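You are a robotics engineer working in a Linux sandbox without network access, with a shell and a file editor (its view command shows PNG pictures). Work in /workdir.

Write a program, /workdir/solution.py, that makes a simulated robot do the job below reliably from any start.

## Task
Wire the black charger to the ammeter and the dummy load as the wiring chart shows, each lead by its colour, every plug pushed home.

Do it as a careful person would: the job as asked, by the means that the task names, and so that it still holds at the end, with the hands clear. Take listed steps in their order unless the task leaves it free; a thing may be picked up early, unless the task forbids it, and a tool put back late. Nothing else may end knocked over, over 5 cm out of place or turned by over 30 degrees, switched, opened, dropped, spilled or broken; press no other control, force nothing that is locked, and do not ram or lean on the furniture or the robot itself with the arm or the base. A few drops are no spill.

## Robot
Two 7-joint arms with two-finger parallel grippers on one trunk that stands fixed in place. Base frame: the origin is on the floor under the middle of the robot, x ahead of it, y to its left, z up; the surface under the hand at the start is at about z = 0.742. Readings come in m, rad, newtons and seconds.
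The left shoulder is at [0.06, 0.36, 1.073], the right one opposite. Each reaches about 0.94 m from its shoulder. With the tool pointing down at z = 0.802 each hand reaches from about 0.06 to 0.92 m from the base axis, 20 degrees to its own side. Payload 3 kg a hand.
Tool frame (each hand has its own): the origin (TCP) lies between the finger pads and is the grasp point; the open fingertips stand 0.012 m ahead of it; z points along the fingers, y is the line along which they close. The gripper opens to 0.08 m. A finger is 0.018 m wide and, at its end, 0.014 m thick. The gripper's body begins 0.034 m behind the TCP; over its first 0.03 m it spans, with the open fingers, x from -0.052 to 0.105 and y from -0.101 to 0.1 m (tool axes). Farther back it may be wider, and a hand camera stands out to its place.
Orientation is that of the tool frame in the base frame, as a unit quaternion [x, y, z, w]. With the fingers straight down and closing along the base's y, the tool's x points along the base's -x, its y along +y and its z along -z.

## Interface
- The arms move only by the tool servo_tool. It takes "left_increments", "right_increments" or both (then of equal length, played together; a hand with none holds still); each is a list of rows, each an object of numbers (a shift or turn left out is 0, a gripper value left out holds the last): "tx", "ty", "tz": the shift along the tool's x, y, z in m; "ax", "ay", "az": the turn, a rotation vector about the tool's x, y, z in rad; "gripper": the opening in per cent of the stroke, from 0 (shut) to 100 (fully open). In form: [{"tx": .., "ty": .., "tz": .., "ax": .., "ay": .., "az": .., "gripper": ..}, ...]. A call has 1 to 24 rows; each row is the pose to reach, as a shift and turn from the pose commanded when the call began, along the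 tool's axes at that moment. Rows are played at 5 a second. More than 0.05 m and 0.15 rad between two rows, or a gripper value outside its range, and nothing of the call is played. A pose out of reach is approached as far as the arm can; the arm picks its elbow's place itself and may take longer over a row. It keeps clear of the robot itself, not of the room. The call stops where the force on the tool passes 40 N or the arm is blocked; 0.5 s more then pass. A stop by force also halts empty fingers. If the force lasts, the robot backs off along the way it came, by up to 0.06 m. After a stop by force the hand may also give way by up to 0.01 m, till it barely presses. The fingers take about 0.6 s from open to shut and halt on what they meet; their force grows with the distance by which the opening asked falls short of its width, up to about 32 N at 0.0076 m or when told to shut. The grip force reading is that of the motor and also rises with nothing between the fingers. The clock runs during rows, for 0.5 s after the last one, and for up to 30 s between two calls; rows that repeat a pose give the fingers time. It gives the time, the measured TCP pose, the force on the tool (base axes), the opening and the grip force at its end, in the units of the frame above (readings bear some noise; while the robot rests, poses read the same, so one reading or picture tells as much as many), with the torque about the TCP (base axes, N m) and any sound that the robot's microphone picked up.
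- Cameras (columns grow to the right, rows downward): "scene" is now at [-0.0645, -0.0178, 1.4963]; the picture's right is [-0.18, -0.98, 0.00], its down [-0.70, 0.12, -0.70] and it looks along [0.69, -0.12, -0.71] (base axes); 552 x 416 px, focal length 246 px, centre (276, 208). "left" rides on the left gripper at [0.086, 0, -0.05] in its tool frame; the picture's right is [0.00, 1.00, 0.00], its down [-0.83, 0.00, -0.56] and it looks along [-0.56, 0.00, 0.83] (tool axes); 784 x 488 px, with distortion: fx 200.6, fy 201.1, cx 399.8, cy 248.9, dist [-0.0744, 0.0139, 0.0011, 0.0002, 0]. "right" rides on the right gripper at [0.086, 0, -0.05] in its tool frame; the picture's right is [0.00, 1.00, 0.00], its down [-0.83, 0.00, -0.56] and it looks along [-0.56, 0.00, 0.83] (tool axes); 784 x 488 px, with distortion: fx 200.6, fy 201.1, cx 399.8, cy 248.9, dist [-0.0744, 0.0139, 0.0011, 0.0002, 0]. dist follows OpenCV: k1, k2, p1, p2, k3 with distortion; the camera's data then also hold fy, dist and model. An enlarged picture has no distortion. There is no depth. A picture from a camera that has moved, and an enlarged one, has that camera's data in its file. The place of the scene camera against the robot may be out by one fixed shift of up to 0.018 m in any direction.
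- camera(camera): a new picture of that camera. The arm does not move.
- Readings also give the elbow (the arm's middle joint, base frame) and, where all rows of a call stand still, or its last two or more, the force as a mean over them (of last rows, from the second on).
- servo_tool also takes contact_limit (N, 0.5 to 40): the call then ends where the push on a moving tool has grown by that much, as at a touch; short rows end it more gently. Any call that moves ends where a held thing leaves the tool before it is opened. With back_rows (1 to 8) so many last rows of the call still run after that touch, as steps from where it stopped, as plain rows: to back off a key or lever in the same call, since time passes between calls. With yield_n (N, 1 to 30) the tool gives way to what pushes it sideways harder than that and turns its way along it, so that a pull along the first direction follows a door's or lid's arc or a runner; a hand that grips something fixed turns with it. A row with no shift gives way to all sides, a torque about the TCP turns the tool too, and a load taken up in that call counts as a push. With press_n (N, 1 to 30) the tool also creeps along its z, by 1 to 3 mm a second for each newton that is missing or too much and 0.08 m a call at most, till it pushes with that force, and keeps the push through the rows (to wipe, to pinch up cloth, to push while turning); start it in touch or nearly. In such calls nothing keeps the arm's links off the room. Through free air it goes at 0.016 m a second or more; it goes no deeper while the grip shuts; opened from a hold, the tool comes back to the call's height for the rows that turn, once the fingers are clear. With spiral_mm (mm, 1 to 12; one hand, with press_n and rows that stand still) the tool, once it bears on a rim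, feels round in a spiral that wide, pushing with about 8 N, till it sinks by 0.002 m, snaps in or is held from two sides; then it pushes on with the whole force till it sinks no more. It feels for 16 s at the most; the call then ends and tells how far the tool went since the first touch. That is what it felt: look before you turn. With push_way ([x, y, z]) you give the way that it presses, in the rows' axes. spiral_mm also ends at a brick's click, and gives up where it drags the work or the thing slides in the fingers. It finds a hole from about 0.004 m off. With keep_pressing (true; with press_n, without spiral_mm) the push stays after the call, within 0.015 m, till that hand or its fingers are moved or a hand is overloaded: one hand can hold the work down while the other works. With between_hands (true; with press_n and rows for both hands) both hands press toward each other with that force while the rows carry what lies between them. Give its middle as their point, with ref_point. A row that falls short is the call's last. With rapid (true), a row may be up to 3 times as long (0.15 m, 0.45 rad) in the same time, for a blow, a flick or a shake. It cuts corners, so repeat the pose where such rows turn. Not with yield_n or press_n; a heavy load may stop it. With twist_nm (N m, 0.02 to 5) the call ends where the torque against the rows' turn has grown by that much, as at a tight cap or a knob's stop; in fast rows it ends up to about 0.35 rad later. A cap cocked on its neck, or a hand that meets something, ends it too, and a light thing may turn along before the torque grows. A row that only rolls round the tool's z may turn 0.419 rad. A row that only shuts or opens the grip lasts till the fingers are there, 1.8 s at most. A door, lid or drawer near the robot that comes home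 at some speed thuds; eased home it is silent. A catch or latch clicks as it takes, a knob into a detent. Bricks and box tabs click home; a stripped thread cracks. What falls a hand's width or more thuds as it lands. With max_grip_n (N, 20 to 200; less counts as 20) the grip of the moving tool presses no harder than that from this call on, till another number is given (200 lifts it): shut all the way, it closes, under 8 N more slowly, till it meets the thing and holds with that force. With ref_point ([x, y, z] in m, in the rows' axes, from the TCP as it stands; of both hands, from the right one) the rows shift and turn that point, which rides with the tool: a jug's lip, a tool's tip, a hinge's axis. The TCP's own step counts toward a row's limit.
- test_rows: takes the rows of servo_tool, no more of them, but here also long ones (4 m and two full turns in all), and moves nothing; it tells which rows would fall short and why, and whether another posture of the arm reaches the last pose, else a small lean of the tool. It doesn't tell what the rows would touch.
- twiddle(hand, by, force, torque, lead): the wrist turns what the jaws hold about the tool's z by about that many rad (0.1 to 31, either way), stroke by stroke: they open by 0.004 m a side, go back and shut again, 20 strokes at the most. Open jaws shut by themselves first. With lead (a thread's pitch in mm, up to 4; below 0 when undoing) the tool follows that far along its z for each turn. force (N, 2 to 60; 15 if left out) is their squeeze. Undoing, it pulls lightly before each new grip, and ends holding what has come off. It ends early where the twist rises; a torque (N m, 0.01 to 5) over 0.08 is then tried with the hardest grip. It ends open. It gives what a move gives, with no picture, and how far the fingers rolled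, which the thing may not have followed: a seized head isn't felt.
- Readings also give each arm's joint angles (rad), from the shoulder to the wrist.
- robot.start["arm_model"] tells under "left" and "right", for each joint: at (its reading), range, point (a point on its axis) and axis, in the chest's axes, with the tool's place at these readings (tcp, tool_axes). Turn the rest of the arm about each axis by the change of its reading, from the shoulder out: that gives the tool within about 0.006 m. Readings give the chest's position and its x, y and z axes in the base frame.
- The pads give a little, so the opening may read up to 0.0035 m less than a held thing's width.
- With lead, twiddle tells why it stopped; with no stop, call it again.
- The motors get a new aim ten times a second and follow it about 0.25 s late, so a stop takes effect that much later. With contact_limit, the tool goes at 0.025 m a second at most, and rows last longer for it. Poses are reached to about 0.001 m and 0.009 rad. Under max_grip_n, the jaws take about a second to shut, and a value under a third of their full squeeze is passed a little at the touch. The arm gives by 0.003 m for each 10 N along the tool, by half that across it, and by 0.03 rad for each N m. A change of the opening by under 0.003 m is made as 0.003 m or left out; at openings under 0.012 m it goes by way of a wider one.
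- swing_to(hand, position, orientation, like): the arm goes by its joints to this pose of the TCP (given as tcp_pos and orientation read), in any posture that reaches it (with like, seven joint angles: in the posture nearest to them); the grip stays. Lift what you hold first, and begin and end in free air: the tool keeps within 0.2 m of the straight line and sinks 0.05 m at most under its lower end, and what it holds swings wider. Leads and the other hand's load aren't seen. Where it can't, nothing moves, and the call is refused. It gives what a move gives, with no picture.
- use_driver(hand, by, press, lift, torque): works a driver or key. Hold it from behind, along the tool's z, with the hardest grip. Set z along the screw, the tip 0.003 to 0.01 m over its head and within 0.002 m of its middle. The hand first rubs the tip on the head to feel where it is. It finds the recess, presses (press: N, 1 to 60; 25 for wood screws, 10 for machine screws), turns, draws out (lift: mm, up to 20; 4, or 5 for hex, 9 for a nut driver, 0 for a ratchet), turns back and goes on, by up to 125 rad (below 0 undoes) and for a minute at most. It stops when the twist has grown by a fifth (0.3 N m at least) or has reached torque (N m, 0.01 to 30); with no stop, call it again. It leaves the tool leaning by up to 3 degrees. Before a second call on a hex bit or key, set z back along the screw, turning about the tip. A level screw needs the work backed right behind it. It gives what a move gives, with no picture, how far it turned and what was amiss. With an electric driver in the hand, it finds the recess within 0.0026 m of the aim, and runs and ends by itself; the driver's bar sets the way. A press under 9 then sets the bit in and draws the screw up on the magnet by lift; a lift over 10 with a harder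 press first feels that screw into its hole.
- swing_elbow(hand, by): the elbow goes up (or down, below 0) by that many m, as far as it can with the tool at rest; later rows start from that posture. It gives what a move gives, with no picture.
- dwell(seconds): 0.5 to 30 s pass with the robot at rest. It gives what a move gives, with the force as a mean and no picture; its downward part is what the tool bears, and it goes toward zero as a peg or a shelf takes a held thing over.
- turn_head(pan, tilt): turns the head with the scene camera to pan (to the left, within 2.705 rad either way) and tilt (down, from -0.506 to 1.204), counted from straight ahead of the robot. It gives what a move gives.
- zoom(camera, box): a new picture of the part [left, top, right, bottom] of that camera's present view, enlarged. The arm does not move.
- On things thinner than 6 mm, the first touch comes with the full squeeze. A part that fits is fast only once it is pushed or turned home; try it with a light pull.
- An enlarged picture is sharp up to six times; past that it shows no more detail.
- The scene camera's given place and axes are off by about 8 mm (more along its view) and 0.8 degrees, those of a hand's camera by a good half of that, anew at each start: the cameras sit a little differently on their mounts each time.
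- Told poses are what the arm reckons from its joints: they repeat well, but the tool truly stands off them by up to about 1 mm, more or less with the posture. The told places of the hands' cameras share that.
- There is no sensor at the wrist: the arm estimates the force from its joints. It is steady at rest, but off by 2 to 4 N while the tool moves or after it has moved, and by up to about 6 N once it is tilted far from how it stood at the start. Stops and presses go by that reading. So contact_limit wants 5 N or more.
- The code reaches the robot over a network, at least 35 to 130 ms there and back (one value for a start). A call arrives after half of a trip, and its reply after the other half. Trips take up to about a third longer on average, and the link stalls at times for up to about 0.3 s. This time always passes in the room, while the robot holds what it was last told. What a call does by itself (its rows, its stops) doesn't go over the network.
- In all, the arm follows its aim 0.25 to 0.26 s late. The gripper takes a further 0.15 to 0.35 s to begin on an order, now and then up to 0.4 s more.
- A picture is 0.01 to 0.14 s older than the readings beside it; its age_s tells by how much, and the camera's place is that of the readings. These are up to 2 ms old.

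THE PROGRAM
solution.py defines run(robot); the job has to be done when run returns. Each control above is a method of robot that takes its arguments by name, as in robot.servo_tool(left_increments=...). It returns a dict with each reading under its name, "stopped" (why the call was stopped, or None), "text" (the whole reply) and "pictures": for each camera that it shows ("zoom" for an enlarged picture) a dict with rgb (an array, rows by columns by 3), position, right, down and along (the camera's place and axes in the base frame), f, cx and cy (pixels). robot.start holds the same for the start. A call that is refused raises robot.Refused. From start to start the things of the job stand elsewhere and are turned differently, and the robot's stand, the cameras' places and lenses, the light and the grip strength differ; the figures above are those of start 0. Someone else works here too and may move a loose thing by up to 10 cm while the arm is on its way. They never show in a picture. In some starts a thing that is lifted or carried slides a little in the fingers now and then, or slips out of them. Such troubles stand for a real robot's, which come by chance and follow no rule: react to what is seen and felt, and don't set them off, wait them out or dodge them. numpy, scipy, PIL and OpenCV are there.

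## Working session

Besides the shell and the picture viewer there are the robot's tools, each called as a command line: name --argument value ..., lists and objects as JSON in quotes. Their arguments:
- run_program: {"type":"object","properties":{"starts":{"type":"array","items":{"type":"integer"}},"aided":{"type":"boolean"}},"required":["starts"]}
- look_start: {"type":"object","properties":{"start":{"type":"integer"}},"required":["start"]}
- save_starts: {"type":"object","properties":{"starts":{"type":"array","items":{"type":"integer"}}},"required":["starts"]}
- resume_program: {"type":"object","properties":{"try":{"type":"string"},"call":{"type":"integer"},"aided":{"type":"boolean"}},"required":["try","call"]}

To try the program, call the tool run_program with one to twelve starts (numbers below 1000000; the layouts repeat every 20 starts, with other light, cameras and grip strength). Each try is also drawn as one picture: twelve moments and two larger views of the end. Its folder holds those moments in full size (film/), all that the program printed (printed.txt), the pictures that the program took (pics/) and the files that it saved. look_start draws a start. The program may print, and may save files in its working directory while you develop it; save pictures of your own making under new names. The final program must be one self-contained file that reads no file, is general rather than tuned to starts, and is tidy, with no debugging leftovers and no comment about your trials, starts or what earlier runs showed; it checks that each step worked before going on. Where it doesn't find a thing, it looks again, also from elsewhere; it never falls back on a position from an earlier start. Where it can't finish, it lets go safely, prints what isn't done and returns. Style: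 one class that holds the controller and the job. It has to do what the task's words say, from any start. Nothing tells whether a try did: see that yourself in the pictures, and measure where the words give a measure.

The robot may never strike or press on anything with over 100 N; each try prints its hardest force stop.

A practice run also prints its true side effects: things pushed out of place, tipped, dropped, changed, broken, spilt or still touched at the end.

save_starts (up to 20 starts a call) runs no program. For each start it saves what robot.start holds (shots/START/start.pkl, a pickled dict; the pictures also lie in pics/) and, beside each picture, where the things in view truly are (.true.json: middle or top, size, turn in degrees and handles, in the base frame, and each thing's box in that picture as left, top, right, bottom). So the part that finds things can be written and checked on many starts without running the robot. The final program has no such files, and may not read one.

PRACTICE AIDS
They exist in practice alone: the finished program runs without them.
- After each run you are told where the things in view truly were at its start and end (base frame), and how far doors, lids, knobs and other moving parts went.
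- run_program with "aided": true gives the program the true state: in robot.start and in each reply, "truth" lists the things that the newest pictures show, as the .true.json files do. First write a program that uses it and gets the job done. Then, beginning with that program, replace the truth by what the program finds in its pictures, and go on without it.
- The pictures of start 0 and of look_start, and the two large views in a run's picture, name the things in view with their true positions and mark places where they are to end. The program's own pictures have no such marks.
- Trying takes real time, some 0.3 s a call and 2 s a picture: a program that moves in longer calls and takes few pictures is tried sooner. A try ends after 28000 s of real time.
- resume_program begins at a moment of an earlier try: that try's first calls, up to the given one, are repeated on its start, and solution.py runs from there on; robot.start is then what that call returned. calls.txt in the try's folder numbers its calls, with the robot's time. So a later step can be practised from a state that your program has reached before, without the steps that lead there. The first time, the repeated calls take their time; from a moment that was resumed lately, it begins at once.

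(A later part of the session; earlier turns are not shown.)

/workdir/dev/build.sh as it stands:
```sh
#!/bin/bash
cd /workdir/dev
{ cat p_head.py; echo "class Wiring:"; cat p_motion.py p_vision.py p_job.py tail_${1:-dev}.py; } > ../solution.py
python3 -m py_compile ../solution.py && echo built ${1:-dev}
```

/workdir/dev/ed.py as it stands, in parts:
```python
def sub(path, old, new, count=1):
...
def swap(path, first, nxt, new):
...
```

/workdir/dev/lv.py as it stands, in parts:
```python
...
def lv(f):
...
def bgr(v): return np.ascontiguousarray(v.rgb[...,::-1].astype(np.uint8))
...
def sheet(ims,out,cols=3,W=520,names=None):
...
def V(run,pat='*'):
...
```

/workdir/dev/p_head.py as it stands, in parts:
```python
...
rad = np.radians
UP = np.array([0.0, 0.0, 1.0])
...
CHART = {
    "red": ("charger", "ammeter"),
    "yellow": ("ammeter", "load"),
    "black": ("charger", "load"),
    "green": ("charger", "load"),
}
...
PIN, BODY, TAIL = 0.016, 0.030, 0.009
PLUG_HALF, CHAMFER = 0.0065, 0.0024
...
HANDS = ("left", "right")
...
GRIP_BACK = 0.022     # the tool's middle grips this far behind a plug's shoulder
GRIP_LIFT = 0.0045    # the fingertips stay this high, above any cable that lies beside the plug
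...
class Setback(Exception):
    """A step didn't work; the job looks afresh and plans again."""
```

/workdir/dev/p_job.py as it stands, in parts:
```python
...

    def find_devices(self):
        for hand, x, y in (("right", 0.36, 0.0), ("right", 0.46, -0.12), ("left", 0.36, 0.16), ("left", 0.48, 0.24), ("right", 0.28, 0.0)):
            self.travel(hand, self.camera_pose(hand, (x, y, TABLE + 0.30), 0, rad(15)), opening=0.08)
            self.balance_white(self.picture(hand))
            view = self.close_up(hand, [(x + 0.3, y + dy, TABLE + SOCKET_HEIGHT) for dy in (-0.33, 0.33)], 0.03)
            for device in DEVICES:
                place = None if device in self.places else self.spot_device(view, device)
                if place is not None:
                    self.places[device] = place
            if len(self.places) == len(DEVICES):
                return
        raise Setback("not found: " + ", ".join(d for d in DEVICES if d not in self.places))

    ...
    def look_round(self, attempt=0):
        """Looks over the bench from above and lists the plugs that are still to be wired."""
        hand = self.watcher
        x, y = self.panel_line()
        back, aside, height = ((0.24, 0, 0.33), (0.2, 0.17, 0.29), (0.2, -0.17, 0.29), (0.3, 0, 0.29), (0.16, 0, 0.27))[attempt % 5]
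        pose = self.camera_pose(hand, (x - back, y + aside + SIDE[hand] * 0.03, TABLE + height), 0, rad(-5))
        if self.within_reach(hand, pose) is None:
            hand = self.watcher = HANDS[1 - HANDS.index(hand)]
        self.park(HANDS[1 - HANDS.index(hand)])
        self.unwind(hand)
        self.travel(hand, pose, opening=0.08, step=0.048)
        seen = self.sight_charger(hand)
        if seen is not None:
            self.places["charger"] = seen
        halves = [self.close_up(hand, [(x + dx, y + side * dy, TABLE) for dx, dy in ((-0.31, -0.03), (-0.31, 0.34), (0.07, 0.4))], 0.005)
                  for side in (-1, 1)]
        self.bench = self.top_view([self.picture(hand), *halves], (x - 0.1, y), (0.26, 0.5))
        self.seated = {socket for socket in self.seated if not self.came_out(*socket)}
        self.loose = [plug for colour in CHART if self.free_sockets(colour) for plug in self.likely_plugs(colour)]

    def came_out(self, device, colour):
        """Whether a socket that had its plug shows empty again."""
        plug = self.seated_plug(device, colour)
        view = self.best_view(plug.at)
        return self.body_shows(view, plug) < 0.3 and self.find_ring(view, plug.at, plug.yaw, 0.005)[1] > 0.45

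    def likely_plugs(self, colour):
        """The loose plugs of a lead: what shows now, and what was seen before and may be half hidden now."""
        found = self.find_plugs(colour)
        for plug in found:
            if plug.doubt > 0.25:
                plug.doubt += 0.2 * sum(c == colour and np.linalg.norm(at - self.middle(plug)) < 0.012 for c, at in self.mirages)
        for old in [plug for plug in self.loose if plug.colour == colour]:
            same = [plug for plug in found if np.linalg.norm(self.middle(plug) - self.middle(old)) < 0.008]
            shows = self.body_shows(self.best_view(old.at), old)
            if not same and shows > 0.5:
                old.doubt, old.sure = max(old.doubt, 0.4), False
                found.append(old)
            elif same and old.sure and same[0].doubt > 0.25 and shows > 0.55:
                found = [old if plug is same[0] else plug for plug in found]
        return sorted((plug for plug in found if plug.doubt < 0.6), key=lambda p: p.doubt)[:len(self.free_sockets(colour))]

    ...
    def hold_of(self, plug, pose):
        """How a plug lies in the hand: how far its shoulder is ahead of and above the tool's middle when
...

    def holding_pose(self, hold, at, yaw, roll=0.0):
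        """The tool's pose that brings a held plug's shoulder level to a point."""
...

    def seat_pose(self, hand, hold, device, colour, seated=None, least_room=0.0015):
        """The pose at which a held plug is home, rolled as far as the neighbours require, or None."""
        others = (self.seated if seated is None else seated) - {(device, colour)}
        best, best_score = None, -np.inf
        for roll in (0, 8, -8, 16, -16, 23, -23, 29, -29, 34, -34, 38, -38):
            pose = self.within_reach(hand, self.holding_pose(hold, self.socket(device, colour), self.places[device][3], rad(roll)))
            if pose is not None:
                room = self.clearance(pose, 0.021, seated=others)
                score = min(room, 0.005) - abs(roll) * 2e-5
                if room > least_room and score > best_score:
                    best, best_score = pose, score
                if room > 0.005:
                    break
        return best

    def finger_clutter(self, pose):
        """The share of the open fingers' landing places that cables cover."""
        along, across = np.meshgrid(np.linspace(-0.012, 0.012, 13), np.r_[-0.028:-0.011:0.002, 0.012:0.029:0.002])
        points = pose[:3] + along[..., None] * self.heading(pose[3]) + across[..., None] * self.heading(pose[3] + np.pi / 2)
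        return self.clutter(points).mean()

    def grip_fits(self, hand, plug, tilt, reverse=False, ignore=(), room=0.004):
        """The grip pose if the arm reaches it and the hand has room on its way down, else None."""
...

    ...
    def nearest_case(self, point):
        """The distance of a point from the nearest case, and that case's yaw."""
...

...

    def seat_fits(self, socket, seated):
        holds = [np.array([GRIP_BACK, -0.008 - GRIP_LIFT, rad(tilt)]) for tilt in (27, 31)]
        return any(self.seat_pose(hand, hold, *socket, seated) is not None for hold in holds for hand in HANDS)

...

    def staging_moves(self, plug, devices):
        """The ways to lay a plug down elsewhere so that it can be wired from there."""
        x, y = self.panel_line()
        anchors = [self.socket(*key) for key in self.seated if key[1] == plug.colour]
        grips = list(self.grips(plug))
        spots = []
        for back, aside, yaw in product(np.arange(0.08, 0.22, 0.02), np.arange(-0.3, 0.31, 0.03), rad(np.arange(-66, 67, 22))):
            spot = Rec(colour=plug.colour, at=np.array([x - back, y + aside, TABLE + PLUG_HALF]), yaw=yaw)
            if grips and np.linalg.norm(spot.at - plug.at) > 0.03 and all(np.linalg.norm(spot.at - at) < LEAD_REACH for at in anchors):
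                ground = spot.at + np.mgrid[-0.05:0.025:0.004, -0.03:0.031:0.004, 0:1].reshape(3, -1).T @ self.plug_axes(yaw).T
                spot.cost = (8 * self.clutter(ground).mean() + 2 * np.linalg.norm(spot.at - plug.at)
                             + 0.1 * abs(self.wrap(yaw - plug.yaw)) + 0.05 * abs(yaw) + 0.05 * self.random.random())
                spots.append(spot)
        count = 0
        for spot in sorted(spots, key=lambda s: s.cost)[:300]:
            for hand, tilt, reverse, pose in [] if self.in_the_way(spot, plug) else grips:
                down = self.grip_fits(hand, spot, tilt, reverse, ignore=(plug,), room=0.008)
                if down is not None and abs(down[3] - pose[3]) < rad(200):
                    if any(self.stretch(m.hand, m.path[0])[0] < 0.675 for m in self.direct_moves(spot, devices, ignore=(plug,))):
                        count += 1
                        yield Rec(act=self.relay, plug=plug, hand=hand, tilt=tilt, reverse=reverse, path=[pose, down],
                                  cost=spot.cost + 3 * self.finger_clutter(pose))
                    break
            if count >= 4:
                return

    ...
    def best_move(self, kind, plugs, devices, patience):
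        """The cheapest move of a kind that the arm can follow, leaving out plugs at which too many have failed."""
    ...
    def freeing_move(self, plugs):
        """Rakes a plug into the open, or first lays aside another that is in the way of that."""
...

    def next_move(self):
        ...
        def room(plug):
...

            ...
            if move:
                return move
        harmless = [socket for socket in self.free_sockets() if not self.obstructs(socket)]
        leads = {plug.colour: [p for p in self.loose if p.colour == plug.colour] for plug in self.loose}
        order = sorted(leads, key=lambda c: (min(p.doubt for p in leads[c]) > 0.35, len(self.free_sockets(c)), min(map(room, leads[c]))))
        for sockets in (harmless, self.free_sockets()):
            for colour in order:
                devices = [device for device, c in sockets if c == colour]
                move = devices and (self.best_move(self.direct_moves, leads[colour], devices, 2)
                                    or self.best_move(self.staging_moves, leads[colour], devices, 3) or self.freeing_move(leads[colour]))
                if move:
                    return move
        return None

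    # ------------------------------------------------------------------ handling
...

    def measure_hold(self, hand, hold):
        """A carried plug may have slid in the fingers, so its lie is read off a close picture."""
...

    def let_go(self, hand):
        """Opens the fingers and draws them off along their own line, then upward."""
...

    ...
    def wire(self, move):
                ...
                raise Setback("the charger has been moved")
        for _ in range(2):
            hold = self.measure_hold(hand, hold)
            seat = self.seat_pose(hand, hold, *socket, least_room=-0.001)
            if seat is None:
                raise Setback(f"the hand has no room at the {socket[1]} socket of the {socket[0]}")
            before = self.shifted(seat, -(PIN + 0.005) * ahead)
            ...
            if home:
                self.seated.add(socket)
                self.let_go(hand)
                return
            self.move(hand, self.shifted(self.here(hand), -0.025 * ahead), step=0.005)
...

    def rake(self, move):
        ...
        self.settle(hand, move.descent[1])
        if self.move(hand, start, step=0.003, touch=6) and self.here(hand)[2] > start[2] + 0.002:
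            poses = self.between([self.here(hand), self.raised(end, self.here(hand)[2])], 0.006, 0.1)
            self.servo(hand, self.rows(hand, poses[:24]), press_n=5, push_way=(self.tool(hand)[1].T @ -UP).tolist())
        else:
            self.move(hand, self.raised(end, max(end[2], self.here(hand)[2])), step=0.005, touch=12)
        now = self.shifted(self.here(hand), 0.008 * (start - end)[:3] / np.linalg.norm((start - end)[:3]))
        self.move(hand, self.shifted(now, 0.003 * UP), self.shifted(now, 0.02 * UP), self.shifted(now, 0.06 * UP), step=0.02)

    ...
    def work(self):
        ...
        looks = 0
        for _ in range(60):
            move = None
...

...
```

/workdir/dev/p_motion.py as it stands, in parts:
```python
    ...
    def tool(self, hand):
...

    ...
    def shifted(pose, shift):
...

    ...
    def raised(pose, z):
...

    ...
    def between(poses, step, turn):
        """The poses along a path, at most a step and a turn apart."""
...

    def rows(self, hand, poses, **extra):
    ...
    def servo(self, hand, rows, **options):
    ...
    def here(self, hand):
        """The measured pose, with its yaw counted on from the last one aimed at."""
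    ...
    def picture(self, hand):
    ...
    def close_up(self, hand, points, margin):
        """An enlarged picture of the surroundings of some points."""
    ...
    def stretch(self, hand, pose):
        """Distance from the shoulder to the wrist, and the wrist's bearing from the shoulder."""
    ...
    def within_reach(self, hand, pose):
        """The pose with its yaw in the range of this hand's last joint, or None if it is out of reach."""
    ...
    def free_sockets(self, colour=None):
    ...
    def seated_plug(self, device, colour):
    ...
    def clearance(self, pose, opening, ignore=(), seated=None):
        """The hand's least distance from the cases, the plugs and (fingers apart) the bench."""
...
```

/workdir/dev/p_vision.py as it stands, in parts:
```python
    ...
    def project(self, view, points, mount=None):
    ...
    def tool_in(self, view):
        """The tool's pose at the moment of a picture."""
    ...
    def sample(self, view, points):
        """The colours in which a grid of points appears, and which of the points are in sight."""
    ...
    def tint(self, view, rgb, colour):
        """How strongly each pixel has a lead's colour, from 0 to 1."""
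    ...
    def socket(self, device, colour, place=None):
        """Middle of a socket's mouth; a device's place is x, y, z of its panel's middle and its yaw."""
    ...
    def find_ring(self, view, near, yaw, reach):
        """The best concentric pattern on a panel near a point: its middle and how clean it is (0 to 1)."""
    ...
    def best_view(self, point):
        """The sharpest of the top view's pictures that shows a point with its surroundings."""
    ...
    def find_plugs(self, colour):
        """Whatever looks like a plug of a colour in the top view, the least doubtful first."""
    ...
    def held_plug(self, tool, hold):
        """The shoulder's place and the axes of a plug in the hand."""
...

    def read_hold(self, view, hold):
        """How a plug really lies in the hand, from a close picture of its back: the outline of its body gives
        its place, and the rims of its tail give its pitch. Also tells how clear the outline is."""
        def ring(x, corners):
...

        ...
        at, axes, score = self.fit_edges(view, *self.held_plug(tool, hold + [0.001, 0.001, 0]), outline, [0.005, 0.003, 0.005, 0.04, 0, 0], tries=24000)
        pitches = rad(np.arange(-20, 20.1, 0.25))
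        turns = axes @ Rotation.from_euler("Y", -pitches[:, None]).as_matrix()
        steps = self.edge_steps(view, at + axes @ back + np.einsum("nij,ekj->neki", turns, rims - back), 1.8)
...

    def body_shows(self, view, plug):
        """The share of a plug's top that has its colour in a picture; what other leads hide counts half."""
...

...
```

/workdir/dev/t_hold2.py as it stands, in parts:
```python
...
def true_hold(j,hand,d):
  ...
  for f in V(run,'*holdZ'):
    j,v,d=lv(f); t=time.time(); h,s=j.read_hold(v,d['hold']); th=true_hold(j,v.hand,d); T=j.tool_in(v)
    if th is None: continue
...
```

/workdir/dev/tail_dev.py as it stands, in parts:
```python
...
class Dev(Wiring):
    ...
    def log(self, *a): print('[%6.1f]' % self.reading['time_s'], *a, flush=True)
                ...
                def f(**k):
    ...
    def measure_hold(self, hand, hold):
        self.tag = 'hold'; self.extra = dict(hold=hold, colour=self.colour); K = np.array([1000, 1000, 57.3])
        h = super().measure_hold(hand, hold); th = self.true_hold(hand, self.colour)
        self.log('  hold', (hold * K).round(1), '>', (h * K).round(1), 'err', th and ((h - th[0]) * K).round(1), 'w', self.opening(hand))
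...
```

```bash
cd /workdir/dev; cat ed.py; python3 - <<'E'
from ed import *
swap(J,'    def came_out(self','    def likely_plugs(self','''    def came_out(self, device, colour):
        """Whether a socket that had its plug shows empty again. Black doesn't show against the charger's case,
        so there it counts whether more black plugs lie about than there should be."""
        if (device, colour) == ("charger", "black"):
            return sum(plug.doubt < 0.25 for plug in self.find_plugs(colour)) > len(self.free_sockets(colour))
        plug = self.seated_plug(device, colour)
        view = self.best_view(plug.at)
        return self.body_shows(view, plug) < 0.3 and self.find_ring(view, plug.at, plug.yaw, 0.005)[1] > 0.64

''')
sub(J,'''        self.seated = {socket for socket in self.seated if not self.came_out(*socket)}
''','''        for socket in sorted(self.seated, reverse=True):
            if self.came_out(*socket):
                self.seated.remove(socket)
''')
swap(J,'    def seat_pose(self','    def finger_clutter(self','''    def seat_pose(self, hand, hold, socket, seated):
        """The pose at which a held plug is home, rolled as far as the neighbours require, and the hand's room there."""
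        seats = [(None, -1.0)]
        for roll in rad(sorted(range(-39, 40, 3), key=abs)):
            pose = self.within_reach(hand, self.holding_pose(hold, self.socket(*socket), self.places[socket[0]][3], roll))
            if pose is not None and seats[-1][1] < 0.005:
                seats.append((pose, min(self.clearance(pose, 0.021, seated=seated - {socket}), 0.005)))
        return max(seats, key=lambda seat: seat[1] if seat[0] is None else seat[1] - 0.001 * abs(seat[0][5]))

''')
swap(J,'    def seat_fits(self','    def staging_moves(self','''    def seat_room(self, socket, seated):
        """The most room that either hand has at a socket."""
        holds = [np.array([GRIP_BACK, -0.008 - GRIP_LIFT, rad(tilt)]) for tilt in (27, 31)]
        return max(self.seat_pose(hand, hold, socket, seated)[1] for hold in holds for hand in HANDS)

    def obstructs(self, socket):
        """Whether a plug in this socket would cramp the hand at a free one, more so than the other way round."""
        for other in self.free_sockets():
            left = self.seat_room(other, self.seated | {socket}) if other != socket and other[0] == socket[0] else np.inf
            if left < 0.003 and left < min(self.seat_room(other, self.seated) - 0.0005, self.seat_room(socket, self.seated | {other})):
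                return True
        return False

    def direct_moves(self, plug, devices, ignore=()):
        """The ways to take a plug from where it lies straight to a socket."""
        for device, hand in product(devices, HANDS):
            for tilt in rad([27, 31, 22]):
                pose = self.grip_fits(hand, plug, tilt, ignore=ignore)
                if pose is None:
                    continue
                seat, room = self.seat_pose(hand, self.hold_of(plug, pose), (device, plug.colour), self.seated)
                if room > 0:
                    strain = max(self.stretch(hand, p)[0] for p in (pose, seat))
                    cost = (10 * max(strain - 0.64, 0) + 0.3 * abs(pose[3] - seat[3]) + abs(seat[5]) + 3 * self.finger_clutter(pose)
                            + 3 * np.linalg.norm((seat - pose)[:3]) + 4 * self.nearest_case(plug.at)[0] + 300 * max(0.003 - room, 0))
                    yield Rec(act=self.wire, plug=plug, hand=hand, tilt=tilt, reverse=False, device=device, cost=cost, path=[pose, seat])
                if room > 0.003:
                    break

''')
sub(J,'''        harmless = [socket for socket in self.free_sockets() if not self.obstructs(socket)]
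''','''        usable = [socket for socket in self.free_sockets() if self.seat_room(socket, self.seated) > 0]
        harmless = [socket for socket in usable if not self.obstructs(socket)]
''')
sub(J,'''        for sockets in (harmless, self.free_sockets()):
            for colour in order:
                devices = [device for device, c in sockets if c == colour]
                move = devices and (self.best_move(self.direct_moves, leads[colour], devices, 2)
                                    or self.best_move(self.staging_moves, leads[colour], devices, 3) or self.freeing_move(leads[colour]))
                if move:
                    return move
        return None
''','''        for sockets, patience in ((harmless, 5), (harmless, 10), (usable, 20)):
            for colour in order:
                devices = [device for device, c in sockets if c == colour]
                if devices and sum(c == colour for c, _ in self.failures) < patience:
                    move = (self.best_move(self.direct_moves, leads[colour], devices, 2)
                            or self.best_move(self.staging_moves, leads[colour], devices, 3) or self.freeing_move(leads[colour]))
                    if move:
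                        return move
        return None
''')
swap(J,'    def measure_hold(self','    def let_go(self','''    def measure_hold(self, hand, hold, disturbed):
        """A carried plug may have slid in the fingers, so its lie is read off a close picture. Until a push has
        disturbed it, only a clear reading counts, and only a pitch that the pull of its cable can bring about."""
        at, axes = self.held_plug(self.tool(hand), hold)
        view = self.close_up(hand, at + axes @ [CHAMFER - BODY, 0, 0], 0.013)
        seen, score = self.read_hold(view, hold, rad(np.arange(-20, 20 if disturbed else 2.5, 0.25)))
        if score < (0.9 if disturbed else 1.25):
            return hold
        if abs(seen[2] - hold[2]) > rad(16) or abs(seen[0] - GRIP_BACK) > 0.009:
            raise Setback("the plug has slid too far in the fingers")
        return seen

''')
sub(J,'''        for _ in range(2):
            hold = self.measure_hold(hand, hold)
            seat = self.seat_pose(hand, hold, *socket, least_room=-0.001)
            if seat is None:
''','''        for disturbed in (False, True):
            hold = self.measure_hold(hand, hold, disturbed)
            seat, room = self.seat_pose(hand, hold, socket, self.seated)
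            if room < -0.0015:
''')
sub(J,'''                self.seated.add(socket)
''','''                self.seated.add(socket)
                self.failures = [failure for failure in self.failures if failure[0] != socket[1]]
''')
sub(J,'''        if self.move(hand, start, step=0.003, touch=6) and self.here(hand)[2] > start[2] + 0.002:
            poses = self.between([self.here(hand), self.raised(end, self.here(hand)[2])], 0.006, 0.1)
            self.servo(hand, self.rows(hand, poses[:24]), press_n=5, push_way=(self.tool(hand)[1].T @ -UP).tolist())
        else:
            self.move(hand, self.raised(end, max(end[2], self.here(hand)[2])), step=0.005, touch=12)
        now = self.shifted(self.here(hand), 0.008 * (start - end)[:3] / np.linalg.norm((start - end)[:3]))
''','''        way = (end - start)[:3] / np.linalg.norm((end - start)[:3])
        if self.move(hand, start, step=0.003, touch=6) and self.here(hand)[2] > start[2] + 0.002:
            further = self.shifted(start, 0.01 * way)
            self.move(hand, self.raised(further, self.here(hand)[2] + 0.001), step=0.005, touch=12)
            self.move(hand, further, step=0.003, touch=6)
        self.move(hand, self.raised(end, max(end[2], self.here(hand)[2] + 0.0005)), step=0.005, touch=12)
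        now = self.shifted(self.here(hand), -0.008 * way)
''')
sub(J,'range(60)','range(70)')
sub(Vv,'def read_hold(self, view, hold):','def read_hold(self, view, hold, pitches):')
sub(Vv,'''        pitches = rad(np.arange(-20, 20.1, 0.25))
''','')
sub(Vv,'and the rims of its tail give its pitch. Also tells how clear the outline is.','and the rims of its tail pick one of some pitches. Also tells how clear the outline is.')
sub(T,'def measure_hold(self, hand, hold):','def measure_hold(self, hand, hold, disturbed):')
sub(T,'super().measure_hold(hand, hold)','super().measure_hold(hand, hold, disturbed)')
sub(T,'''    def find_devices(self):''','''    def move(self, hand, *path, **k):
        try: return super().move(hand, *path, **k)
        except Setback as e:
            if 'short' in str(e): self.log('   SHORT at', np.r_[self.here(hand)[:3], np.degrees(self.here(hand)[3:])].round(3), 'goal', np.r_[path[-1][:3], np.degrees(path[-1][3:])].round(3), self.reading[hand + '_joint angles'], [f.name for f in traceback.extract_stack()[-4:-1]])
            raise
    def find_devices(self):''')
E
sed -i "s/j.read_hold(v,d\['hold'\])/j.read_hold(v,d['hold'],rad(np.arange(-20,2.5,.25)))/" t_hold2.py t_hold.py
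./build.sh dev; python3 t_hold2.py 016_start17 016_start5 | awk '{print}' | cut -c1-130; python3 t_plan.py 016_start13:0 016_start13:8 016_start5:0 016_start5:10 016_start2:6
```

```text
def sub(path, old, new, count=1):
    s=open(path).read(); assert old in s, (path, old[:60]); open(path,'w').write(s.replace(old,new,count))
def swap(path, first, nxt, new):
    s=open(path).read(); a=s.index(first); b=s.index(nxt,a+1) if nxt else len(s); open(path,'w').write(s[:a]+new+s[b:])
H,M,Vv,J,T=['/workdir/dev/'+f for f in ('p_head.py','p_motion.py','p_vision.py','p_job.py','tail_dev.py')]
built dev
6_start17 v031 y true d [0.4 0.4 0.1] err [ 5.5 -1.8 19.9] tip meas -14.8 geo -0.3 1.26
6_start17 v032 y true d [-0.1 -1.7  8. ] err [-0.2  2.3 -8.3] tip meas 7.4 geo 6.6 1.26
6_start17 v042 b true d [-0.  -0.1 -0.3] err [0.8 0.2 0.1] tip meas 0.1 geo -0.1 1.64
6_start17 v057 b true d [1.  0.  0.2] err [ 6.9  0.1 13.5] tip meas -10.2 geo 0.2 1.11
6_start17 v058 b true d [ -7.   -0.2 -16.5] err [12.2  1.7 30.3] tip meas -22.2 geo -12.1 1.07
6_start17 v065 b true d [ 0.5 -0.4 -0.7] err [ 4.4 -0.6 -0.5] tip meas -0.1 geo -0.1 1.18
6_start17 v071 y true d [ 1.6 -0.1  0.3] err [ 0.3 -0.1 -0. ] tip meas -0.1 geo 0.3 1.88
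6_start17 v077 y true d [ 1.2  4.4 16.3] err [ 2.9 -0.2 -7.1] tip meas 3.5 geo 5.4 1.04
6_start17 v098 y true d [2.  2.2 6.6] err [-1.8  1.1 -8.8] tip meas 7.1 geo 2.4 1.38
6_start17 v099 y true d [ 1.3 -1.   8.7] err [-2.1  1.1 -6.7] tip meas 5.7 geo 7.0 1.19
6_start17 v105 y true d [ 0.7 -0.6 -0.1] err [-0.3  0.1 -1.6] tip meas 1.2 geo 0.5 1.2
6_start17 v106 y true d [11.6 -2.6 54.6] err [-11.    6.1 -41.9] tip meas 33.5 geo 38.2 0.73
6_start17 v117 y true d [0.1 0.8 1.4] err [1.5 1.8 1.4] tip meas 0.9 geo 0.1 1.49
6_start17 v129 r true d [ 0.5 -0.1 -0.8] err [0.  0.5 0.3] tip meas 0.4 geo -0.4 1.53
6_start17 v135 r true d [ 2.6 -1.2  0.1] err [0.1 0.9 0.2] tip meas 0.8 geo 1.2 1.98
6_start17 v151 g true d [ 0.4  0.3 -0.3] err [-0.1 -0.5 -0.2] tip meas -0.3 geo -0.5 1.46
6_start17 v156 g true d [-0.2  0.2 -0.1] err [ 0.9 -0.5 -0.1] tip meas -0.4 geo -0.3 1.46
6_start5 v035 y true d [1.9 0.5 0.2] err [-1.1 -0.4  0. ] tip meas -0.4 geo -0.3 1.63
6_start5 v041 y true d [ 0.5 -0.4 -0.1] err [-0.5  0.3 -0.1] tip meas 0.4 geo 0.3 1.52
6_start5 v047 b true d [-0.3 -0.7 -0.1] err [1.1 0.5 0.4] tip meas 0.3 geo 0.6 1.65
6_start5 v059 b true d [ 0.4 -1.3 -0.3] err [-0.1  0.9  0.8] tip meas 0.4 geo 1.1 1.36
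6_start5 v065 r true d [ 0.3 -0.6 -0. ] err [0.4 0.4 0.3] tip meas 0.3 geo 0.6 1.74
6_start5 v090 r true d [ 0.6 -0.8 -0.4] err [-0.5  0.   0.7] tip meas -0.4 geo 0.5 1.73
6_start5 v096 g true d [5.6 1.7 5.1] err [0.1 0.6 0.7] tip meas 0.1 geo 2.1 1.27
6_start5 v103 g true d [ 1.1 -0.1 -0.4] err [ 0.3 -0.6  9.2] tip meas -6.7 geo -0.2 1.29
6_start5 v115 g true d [ 2.  -0.2  1.8] err [-1.4  1.   0.7] tip meas 0.6 geo 1.4 1.39
016_start13:0 stuck [('y', 0.077), ('y', 0.034), ('b', 0.066), ('b', 0.021)] obs [('charger', 'black'), ('charger', 'green')] rake yellow l  c0.65 [[0.607, 0.105, -0.0, 12.0, 0.0], [0.524, 0.106, -0.0, 12.0, 0.0]] 1.0s
016_start13:8 stuck [('y', 0.042)] obs [('charger', 'black'), ('charger', 'green')] wire black r load c1.08 [[0.544, -0.068, 43.0, 27.0, 0.0], [0.633, -0.194, 0.0, 27.0, 0.0]] 2.0s
016_start5:0 stuck [('y', 0.08), ('b', 0.04), ('b', 0.084)] obs [] rake black r  c0.67 [[0.547, -0.22, 0.0, 12.0, 0.0], [0.466, -0.258, 0.0, 12.0, 0.0]] 0.7s
016_start5:10 stuck [] obs [] wire red r charger c2.92 [[0.353, -0.184, 95.0, 27.0, 0.0], [0.594, 0.106, 2.0, 27.0, -15.0]] 0.1s
016_start2:6 stuck [] obs [] wire yellow l ammeter c1.84 [[0.467, 0.129, -91.0, 27.0, 0.0], [0.632, 0.001, -0.0, 27.0, 0.0]] 0.5s
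```

```bash
cd /workdir/dev; cat > t_hold3.py <<'E'
from t_hold2 import *
ims=[];names=[]
for run in sys.argv[1:]:
  for f in V(run,'*holdZ'):
    j,v,d=lv(f); h,s=j.read_hold(v,d['hold'],rad(np.arange(-20,2.5,.25))); th=true_hold(j,v.hand,d); T=j.tool_in(v)
    at,ax=j.held_plug(T,h)
    g=np.stack(np.meshgrid([-BODY,-BODY-TAIL/2],np.linspace(-0.004,0.004,9),np.linspace(-0.003,0.0045,9)),-1).reshape(1,-1,3)
    rgb=j.sample(v,at+g@ax.T)[0]
    t={c:j.tint(v,rgb,c) for c in CHART if c!='black'}
    own=(t[d['colour']]>0.3).mean() if d['colour']!='black' else (np.max(list(t.values()),0)<0.3).mean()
    print(run[2:],f[-14:-10],d['colour'][0],'err %.1f'%((h-th)*K)[2],round(s,2),'own %.2f'%own)
    if abs((h-th)[2])>0.05:
        im=np.clip((bgr(v)/255.)**0.7*255,0,255).astype(np.uint8); c=j.project(v,at+ax@[-BODY,0,0]); ims.append(cv2.getRectSubPix(im,(280,280),(float(c[0]),float(c[1])))); names.append(f[-14:-10])
sheet(ims,'/workdir/pics/s.png',5,260,names)
E
python3 t_hold3.py 016_start17 016_start5 016_start2 | paste - - | cut -c1-130
```

```text
6_start17 v031 y err 19.9 1.26 own 1.00	6_start17 v032 y err -8.3 1.26 own 1.00
6_start17 v042 b err 0.1 1.64 own 1.00	6_start17 v057 b err 13.5 1.11 own 1.00
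6_start17 v058 b err 30.3 1.07 own 1.00	6_start17 v065 b err -0.5 1.18 own 1.00
6_start17 v071 y err -0.0 1.88 own 1.00	6_start17 v077 y err -7.1 1.04 own 1.00
6_start17 v098 y err -8.8 1.38 own 0.70	6_start17 v099 y err -6.7 1.19 own 0.69
6_start17 v105 y err -1.6 1.2 own 0.49	6_start17 v106 y err -41.9 0.73 own 0.95
6_start17 v117 y err 1.4 1.49 own 0.68	6_start17 v129 r err 0.3 1.53 own 1.00
6_start17 v135 r err 0.2 1.98 own 1.00	6_start17 v151 g err -0.2 1.46 own 1.00
6_start17 v156 g err -0.1 1.46 own 1.00	6_start5 v035 y err 0.0 1.63 own 1.00
6_start5 v041 y err -0.1 1.52 own 1.00	6_start5 v047 b err 0.4 1.65 own 1.00
6_start5 v059 b err 0.8 1.36 own 1.00	6_start5 v065 r err 0.3 1.74 own 1.00
6_start5 v090 r err 0.7 1.73 own 1.00	6_start5 v096 g err 0.7 1.27 own 0.99
6_start5 v103 g err 9.2 1.29 own 0.41	6_start5 v115 g err 0.7 1.39 own 1.00
6_start2 v044 y err 0.2 1.54 own 1.00	6_start2 v050 y err 0.0 1.49 own 1.00
6_start2 v056 b err 0.2 1.6 own 1.00	6_start2 v068 b err 0.3 1.42 own 1.00
6_start2 v079 g err 0.8 1.4 own 1.00	6_start2 v085 g err 0.3 1.31 own 1.00
6_start2 v091 r err 0.2 1.77 own 1.00	6_start2 v098 r err 0.5 1.57 own 1.00
```

View /workdir/pics/s.png

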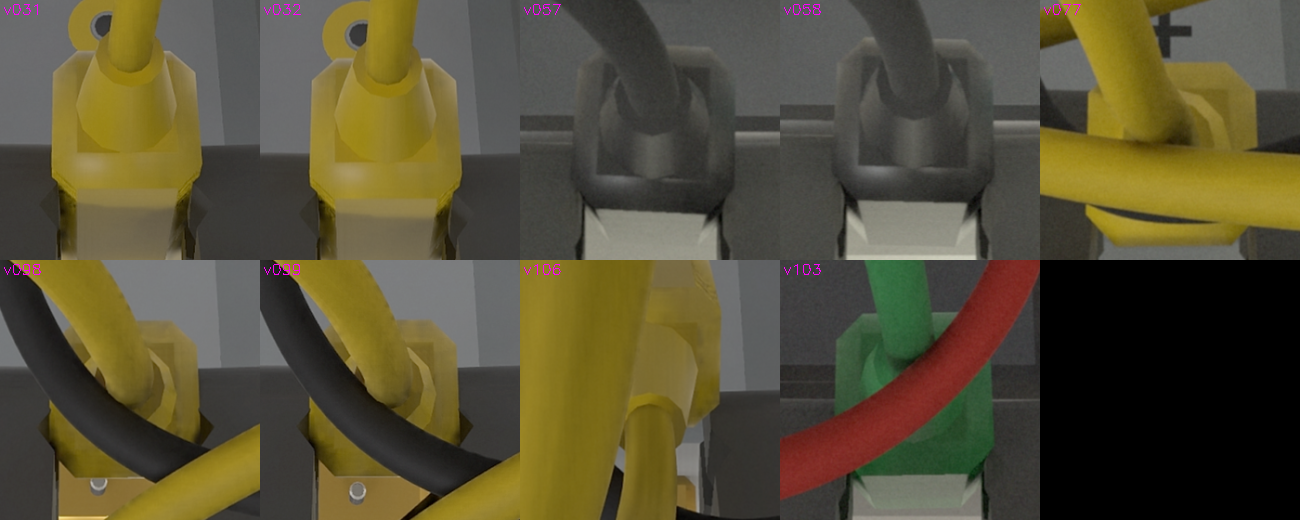

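```bash
cd /workdir/dev; python3 - <<'E'
from ed import *
swap(J,'    def measure_hold(self','    def let_go(self','''    def measure_hold(self, hand, colour, hold, disturbed):
        """A carried plug may have slid in the fingers, so its lie is read off a close picture. Until a push has
        disturbed it, only a clear reading counts, and only a pitch that the pull of its cable can bring about."""
        at, axes = self.held_plug(self.tool(hand), hold)
        view = self.close_up(hand, at + axes @ [CHAMFER - BODY, 0, 0], 0.013)
        seen, score = self.read_hold(view, hold, rad(np.arange(-20, 20 if disturbed else 2.5, 0.25)))
        if score < (0.9 if disturbed else 1.25) or not self.tail_shows(view, colour, seen):
            return hold
        if abs(seen[2] - hold[2]) > rad(16) or abs(seen[0] - GRIP_BACK) > 0.009:
            raise Setback("the plug has slid too far in the fingers")
        return seen

''')
sub(J,'self.measure_hold(hand, hold, disturbed)','self.measure_hold(hand, move.plug.colour, hold, disturbed)')
sub(Vv,'    def body_shows(self','''    def tail_shows(self, view, colour, hold):
        """Whether no other lead hangs across the back of a held plug."""
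        at, axes = self.held_plug(self.tool_in(view), hold)
        grid = np.stack(np.meshgrid([-BODY, -BODY - TAIL / 2], np.linspace(-0.004, 0.004, 9), np.linspace(-0.003, 0.0045, 9)), -1)
        rgb = self.sample(view, at + grid.reshape(1, -1, 3) @ axes.T)[0]
        shown = {c: self.tint(view, rgb, c) > 0.3 for c in CHART if c != "black"}
        return shown.get(colour, ~np.any(list(shown.values()), 0)).mean() > 0.9

    def body_shows(self''')
sub(T,'def measure_hold(self, hand, hold, disturbed):','def measure_hold(self, hand, colour, hold, disturbed):')
sub(T,'super().measure_hold(hand, hold, disturbed)','super().measure_hold(hand, colour, hold, disturbed)')
E
./build.sh dev
```

```text
built dev
```

run_program --starts '[7,10,11,12]' --aided true

```text
start 7: the program ran to its end; ended at 879 s after 474 calls; force stops 0; side effects: none; picture: runs/017_start7/film.png
truly, at the start (base frame, m): red test lead middle [0.535, -0.299, 0.744]; red banana plug middle [0.485, -0.157, 0.748], turned -76.0 degrees; red banana plug middle [0.531, -0.149, 0.748], turned -79.0 degrees; black test lead middle [0.663, -0.174, 0.744]; black banana plug middle [0.612, -0.032, 0.748], turned -78.0 degrees; black banana plug middle [0.657, -0.023, 0.748], turned -79.0 degrees; yellow test lead middle [0.566, 0.122, 0.744]; yellow banana plug middle [0.507, -0.019, 0.748], turned -96.0 degrees; yellow banana plug middle [0.553, -0.023, 0.748], turned -97.0 degrees; green test lead middle [0.464, 0.199, 0.744]; green banana plug middle [0.467, 0.049, 0.748], turned -80.0 degrees; green banana plug middle [0.512, 0.057, 0.748], turned -87.0 degrees; brown return box left front ear middle [0.507, -0.4, 0.741], turned to -0.0 degrees (shut 90.0, open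 0.0); brown return box left side middle [0.576, -0.399, 0.741], turned to -0.0 degrees (shut 90.0, open 0.0); brown return box left back ear middle [0.643, -0.4, 0.741], turned to 0.0 degrees (shut 90.0, open 0.0); brown return box left lid wing middle [0.709, -0.41, 0.741], turned to 0.0 degrees (shut 90.0, open 0.0)
truly, at the end (base frame, m): red test lead middle [0.644, -0.009, 0.774]; red banana plug middle [0.724, 0.142, 0.784], turned 95.0 degrees; red banana plug middle [0.691, 0.049, 0.783], turned 98.0 degrees; black test lead middle [0.605, -0.003, 0.756]; black banana plug middle [0.722, 0.186, 0.784], turned -96.0 degrees; black banana plug middle [0.693, -0.194, 0.784], turned -111.0 degrees; yellow test lead middle [0.642, 0.024, 0.756]; yellow banana plug middle [0.693, 0.001, 0.784], turned -56.0 degrees; yellow banana plug middle [0.693, -0.106, 0.783], turned 42.0 degrees; green test lead middle [0.6, 0.046, 0.762]; green banana plug middle [0.693, -0.15, 0.784], turned -102.0 degrees; green banana plug middle [0.718, 0.23, 0.784], turned -79.0 degrees; brown return box inner wall middle [0.463, -0.5, 0.741], turned to 0.0 degrees (shut 90.0, open 0.0); brown return box wall top middle [0.485, -0.5, 0.741], turned to 0.0 degrees (shut 90.0, open 0.0); brown return box front wall middle [0.508, -0.5, 0.741], turned to -0.0 degrees (shut 90.0, open 0.0); brown return box right front ear middle [0.507, -0.6, 0.741], turned to -0.0 degrees (shut 90.0, open 0.0)
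truly, parts that move: brown return box left front ear turns from 90 (shut) to 0 (open) degrees: -0 at the start, -0 to -0 on the way, -0 at the end; brown return box left side turns from 90 (shut) to 0 (open) degrees: -0 at the start, -0 to -0 on the way, -0 at the end; brown return box left back ear turns from 90 (shut) to 0 (open) degrees: 0 at the start, 0 to 0 on the way, 0 at the end; brown return box left lid wing turns from 90 (shut) to 0 (open) degrees: 0 at the start, 0 to 0 on the way, 0 at the end; brown return box inner wall turns from 90 (shut) to 0 (open) degrees: -0 at the start, -0 to -0 on the way, 0 at the end; brown return box wall top turns from 90 (shut) to 0 (open) degrees: -0 at the start, -0 to -0 on the way, 0 at the end; brown return box front wall turns from 90 (shut) to 0 (open) degrees: -0 at the start, -0 to -0 on the way, -0 at the end; brown return box right front ear turns from 90 (shut) to 0 (open) degrees: -0 at the start, -0 to -0 on the way, -0 at the end















































































































































































































































































































































































































































































































































































































































































































































































































































































































































































































































































































































































































































































































































































































































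
















































































































































































































































































































































































































































































































































































































































































































































































































































































































































































































































































































































end

start 10: the program ran to its end; ended at 520 s after 283 calls; force stops 0; side effects: none; picture: runs/017_start10/film.png
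truly, at the start (base frame, m): red test lead middle [0.371, -0.153, 0.742]; red banana plug middle [0.421, -0.012, 0.748], turned -125.0 degrees; red banana plug middle [0.462, -0.034, 0.748], turned 168.0 degrees; black test lead middle [0.602, -0.242, 0.744]; black banana plug middle [0.514, -0.12, 0.748], turned -68.0 degrees; black banana plug middle [0.554, -0.099, 0.748], turned -67.0 degrees; yellow test lead middle [0.572, 0.315, 0.744]; yellow banana plug middle [0.516, 0.175, 0.748], turned -102.0 degrees; yellow banana plug middle [0.561, 0.165, 0.748], turned -103.0 degrees; green test lead middle [0.458, 0.24, 0.744]; green banana plug middle [0.419, 0.095, 0.748], turned -96.0 degrees; green banana plug middle [0.465, 0.09, 0.748], turned -97.0 degrees; nut spinner middle [0.55, 0.462, 0.757], turned 0.0 degrees; tested charger middle [0.798, 0.258, 0.786], turned -76.0 degrees; brown return box left back ear middle [0.593, -0.35, 0.741], turned to 0.0 degrees (shut 90.0, open 0.0); brown return box left lid wing middle [0.659, -0.36, 0.741], turned to 0.0 degrees (shut 90.0, open 0.0)
truly, at the end (base frame, m): red test lead middle [0.544, 0.19, 0.758]; red banana plug middle [0.673, 0.183, 0.784], turned 104.0 degrees; red banana plug middle [0.643, 0.099, 0.783], turned -108.0 degrees; black test lead middle [0.569, 0.036, 0.773]; black banana plug middle [0.643, -0.144, 0.784], turned 133.0 degrees; black banana plug middle [0.663, 0.226, 0.784], turned 103.0 degrees; yellow test lead middle [0.514, 0.024, 0.757]; yellow banana plug middle [0.643, 0.051, 0.784], turned 70.0 degrees; yellow banana plug middle [0.643, -0.056, 0.784], turned -63.0 degrees; green test lead middle [0.571, 0.094, 0.762]; green banana plug middle [0.653, 0.269, 0.784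], turned 104.0 degrees; green banana plug middle [0.643, -0.1, 0.784], turned -89.0 degrees; brown return box inner wall middle [0.415, -0.449, 0.741], turned to 0.0 degrees (shut 90.0, open 0.0); brown return box right front ear middle [0.455, -0.551, 0.742], turned to 0.0 degrees (shut 90.0, open 0.0); brown return box wall top middle [0.437, -0.45, 0.741], turned to 0.0 degrees (shut 90.0, open 0.0); blue bus bar middle [0.48, 0.555, 0.755], turned 93.0 degrees
truly, parts that move: brown return box left back ear turns from 90 (shut) to 0 (open) degrees: 0 at the start, 0 to 0 on the way, 0 at the end; brown return box left lid wing turns from 90 (shut) to 0 (open) degrees: 0 at the start, 0 to 0 on the way, 0 at the end; brown return box left side turns from 90 (shut) to 0 (open) degrees: 0 at the start, 0 to 0 on the way, 0 at the end; brown return box inner wall turns from 90 (shut) to 0 (open) degrees: 0 at the start, 0 to 0 on the way, 0 at the end; brown return box right front ear turns from 90 (shut) to 0 (open) degrees: -0 at the start, -0 to -0 on the way, 0 at the end; brown return box wall top turns from 90 (shut) to 0 (open) degrees: -0 at the start, -0 to -0 on the way, 0 at the end; brown return box front wall turns from 90 (shut) to 0 (open) degrees: -0 at the start, -0 to -0 on the way, -0 at the end; brown return box left front ear turns from 90 (shut) to 0 (open) degrees: -0 at the start, -0 to -0 on the way, 0 at the end


































































































































































































































































































































































































































































































































































































































































































































































































































































































































































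





























































































































































































































































































































































































































































































































































































































































































































































































































































































































































































































































































































































































































































































































































































































































































































































































































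end

start 11: the program ran to its end; ended at 622 s after 352 calls; force stops 0; side effects: none; picture: runs/017_start11/film.png
truly, at the start (base frame, m): red test lead middle [0.4, -0.3, 0.744]; red banana plug middle [0.431, -0.153, 0.748], turned -121.0 degrees; red banana plug middle [0.474, -0.169, 0.748], turned -117.0 degrees; black test lead middle [0.59, -0.388, 0.744]; black banana plug middle [0.57, -0.239, 0.748], turned -89.0 degrees; black banana plug middle [0.616, -0.239, 0.748], turned -83.0 degrees; yellow test lead middle [0.555, 0.056, 0.744]; yellow banana plug middle [0.501, -0.085, 0.748], turned -102.0 degrees; yellow banana plug middle [0.546, -0.095, 0.748], turned -103.0 degrees; green test lead middle [0.467, 0.194, 0.744]; green banana plug middle [0.411, 0.055, 0.748], turned -101.0 degrees; green banana plug middle [0.456, 0.045, 0.748], turned -102.0 degrees; tested charger middle [0.797, 0.072, 0.786], turned -105.0 degrees; nut spinner middle [0.558, 0.356, 0.756], turned -33.0 degrees; brown return box left front ear middle [0.457, -0.5, 0.741], turned to -0.0 degrees (shut 90.0, open 0.0); brown return box left side middle [0.526, -0.499, 0.741], turned to -0.0 degrees (shut 90.0, open 0.0)
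truly, at the end (base frame, m): red test lead middle [0.505, 0.016, 0.757]; red banana plug middle [0.652, 0.066, 0.783], turned 176.0 degrees; red banana plug middle [0.643, -0.051, 0.784], turned -67.0 degrees; black test lead middle [0.564, -0.084, 0.765]; black banana plug middle [0.663, 0.109, 0.784], turned -177.0 degrees; black banana plug middle [0.643, -0.294, 0.784], turned -84.0 degrees; yellow test lead middle [0.512, -0.133, 0.757]; yellow banana plug middle [0.643, -0.099, 0.784], turned 69.0 degrees; yellow banana plug middle [0.643, -0.206, 0.784], turned -115.0 degrees; green test lead middle [0.578, -0.041, 0.778]; green banana plug middle [0.674, 0.151, 0.784], turned -118.0 degrees; green banana plug middle [0.642, -0.25, 0.783], turned -72.0 degrees; brown return box inner wall middle [0.415, -0.601, 0.741], turned to 0.0 degrees (shut 90.0, open 0.0); brown return box left front ear middle [0.463, -0.503, 0.741], turned to -0.0 degrees (shut 90.0, open 0.0); brown return box wall top middle [0.437, -0.602, 0.741], turned to 0.0 degrees (shut 90.0, open 0.0); brown return box front wall middle [0.46, -0.603, 0.741], turned to -0.0 degrees (shut 90.0, open 0.0)
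truly, parts that move: brown return box left front ear turns from 90 (shut) to 0 (open) degrees: -0 at the start, -0 to -0 on the way, -0 at the end; brown return box left side turns from 90 (shut) to 0 (open) degrees: -0 at the start, -0 to -0 on the way, 0 at the end; brown return box left back ear turns from 90 (shut) to 0 (open) degrees: 0 at the start, 0 to 0 on the way, 0 at the end; brown return box inner wall turns from 90 (shut) to 0 (open) degrees: -0 at the start, -0 to -0 on the way, 0 at the end; brown return box wall top turns from 90 (shut) to 0 (open) degrees: -0 at the start, -0 to -0 on the way, 0 at the end; brown return box front wall turns from 90 (shut) to 0 (open) degrees: -0 at the start, -0 to -0 on the way, -0 at the end; brown return box left lid wing turns from 90 (shut) to 0 (open) degrees: 0 at the start, 0 to 0 on the way, 0 at the end
















































































































































































































































































































































































































































































































































































































































































































































































































































































































































































































































































































































































































































































































































































































































































































































































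















































































































































































































































































































































































































































































































































































































































































































































































































































































































































































































end

start 12: the program ran to its end; ended at 739 s after 419 calls; force stops 0; side effects: none; picture: runs/017_start12/film.png
truly, at the start (base frame, m): red test lead middle [0.543, -0.172, 0.744]; red banana plug middle [0.547, -0.025, 0.748], turned -44.0 degrees; red banana plug middle [0.605, -0.029, 0.748], turned 81.0 degrees; black test lead middle [0.594, -0.046, 0.744]; black banana plug middle [0.541, 0.093, 0.748], turned -85.0 degrees; black banana plug middle [0.585, 0.105, 0.748], turned -86.0 degrees; yellow test lead middle [0.611, 0.377, 0.744]; yellow banana plug middle [0.562, 0.235, 0.748], turned -100.0 degrees; yellow banana plug middle [0.607, 0.227, 0.748], turned -100.0 degrees; green test lead middle [0.482, 0.326, 0.744]; green banana plug middle [0.465, 0.177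, 0.748], turned -87.0 degrees; green banana plug middle [0.511, 0.178, 0.748], turned -88.0 degrees; brown return box left front ear middle [0.507, -0.3, 0.741], turned to 0.0 degrees (shut 90.0, open 0.0); brown return box left side middle [0.576, -0.299, 0.741], turned to -0.0 degrees (shut 90.0, open 0.0); brown return box left back ear middle [0.643, -0.3, 0.741], turned to 0.0 degrees (shut 90.0, open 0.0); brown return box front wall middle [0.508, -0.4, 0.741], turned to -0.0 degrees (shut 90.0, open 0.0)
truly, at the end (base frame, m): red test lead middle [0.64, 0.097, 0.77]; red banana plug middle [0.729, 0.229, 0.784], turned 111.0 degrees; red banana plug middle [0.693, 0.149, 0.783], turned 174.0 degrees; black test lead middle [0.625, 0.083, 0.77]; black banana plug middle [0.693, -0.094, 0.784], turned 102.0 degrees; black banana plug middle [0.714, 0.271, 0.784], turned 111.0 degrees; yellow test lead middle [0.593, 0.107, 0.763]; yellow banana plug middle [0.693, 0.101, 0.783], turned -78.0 degrees; yellow banana plug middle [0.693, -0.006, 0.783], turned -44.0 degrees; green test lead middle [0.582, 0.127, 0.76]; green banana plug middle [0.693, -0.05, 0.784], turned 107.0 degrees; green banana plug middle [0.698, 0.312, 0.784], turned -64.0 degrees; brown return box right front ear middle [0.509, -0.506, 0.741], turned to 0.0 degrees (shut 90.0, open 0.0); brown return box inner wall middle [0.464, -0.407, 0.741], turned to 0.0 degrees (shut 90.0, open 0.0); brown return box wall top middle [0.486, -0.406, 0.741], turned to 0.0 degrees (shut 90.0, open 0.0); blue bus bar middle [0.53, 0.605, 0.755], turned 93.0 degrees
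truly, parts that move: brown return box left front ear turns from 90 (shut) to 0 (open) degrees: 0 at the start, 0 to 0 on the way, 0 at the end; brown return box left side turns from 90 (shut) to 0 (open) degrees: -0 at the start, -0 to -0 on the way, -0 at the end; brown return box left back ear turns from 90 (shut) to 0 (open) degrees: 0 at the start, 0 to 0 on the way, 0 at the end; brown return box front wall turns from 90 (shut) to 0 (open) degrees: -0 at the start, -0 to -0 on the way, -0 at the end; brown return box left lid wing turns from 90 (shut) to 0 (open) degrees: 0 at the start, 0 to 0 on the way, 0 at the end; brown return box right front ear turns from 90 (shut) to 0 (open) degrees: -0 at the start, -0 to -0 on the way, 0 at the end; brown return box inner wall turns from 90 (shut) to 0 (open) degrees: 0 at the start, 0 to 0 on the way, 0 at the end; brown return box wall top turns from 90 (shut) to 0 (open) degrees: 0 at the start, 0 to 0 on the way, 0 at the end


























































































































































































































































































































































































































































































































































































































































































































































































































































































































































































































































































































































































































































































































































































































































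





































































































































































































































































































































































































































































































































































































































































































































































































































































































































































































































































































































end
```

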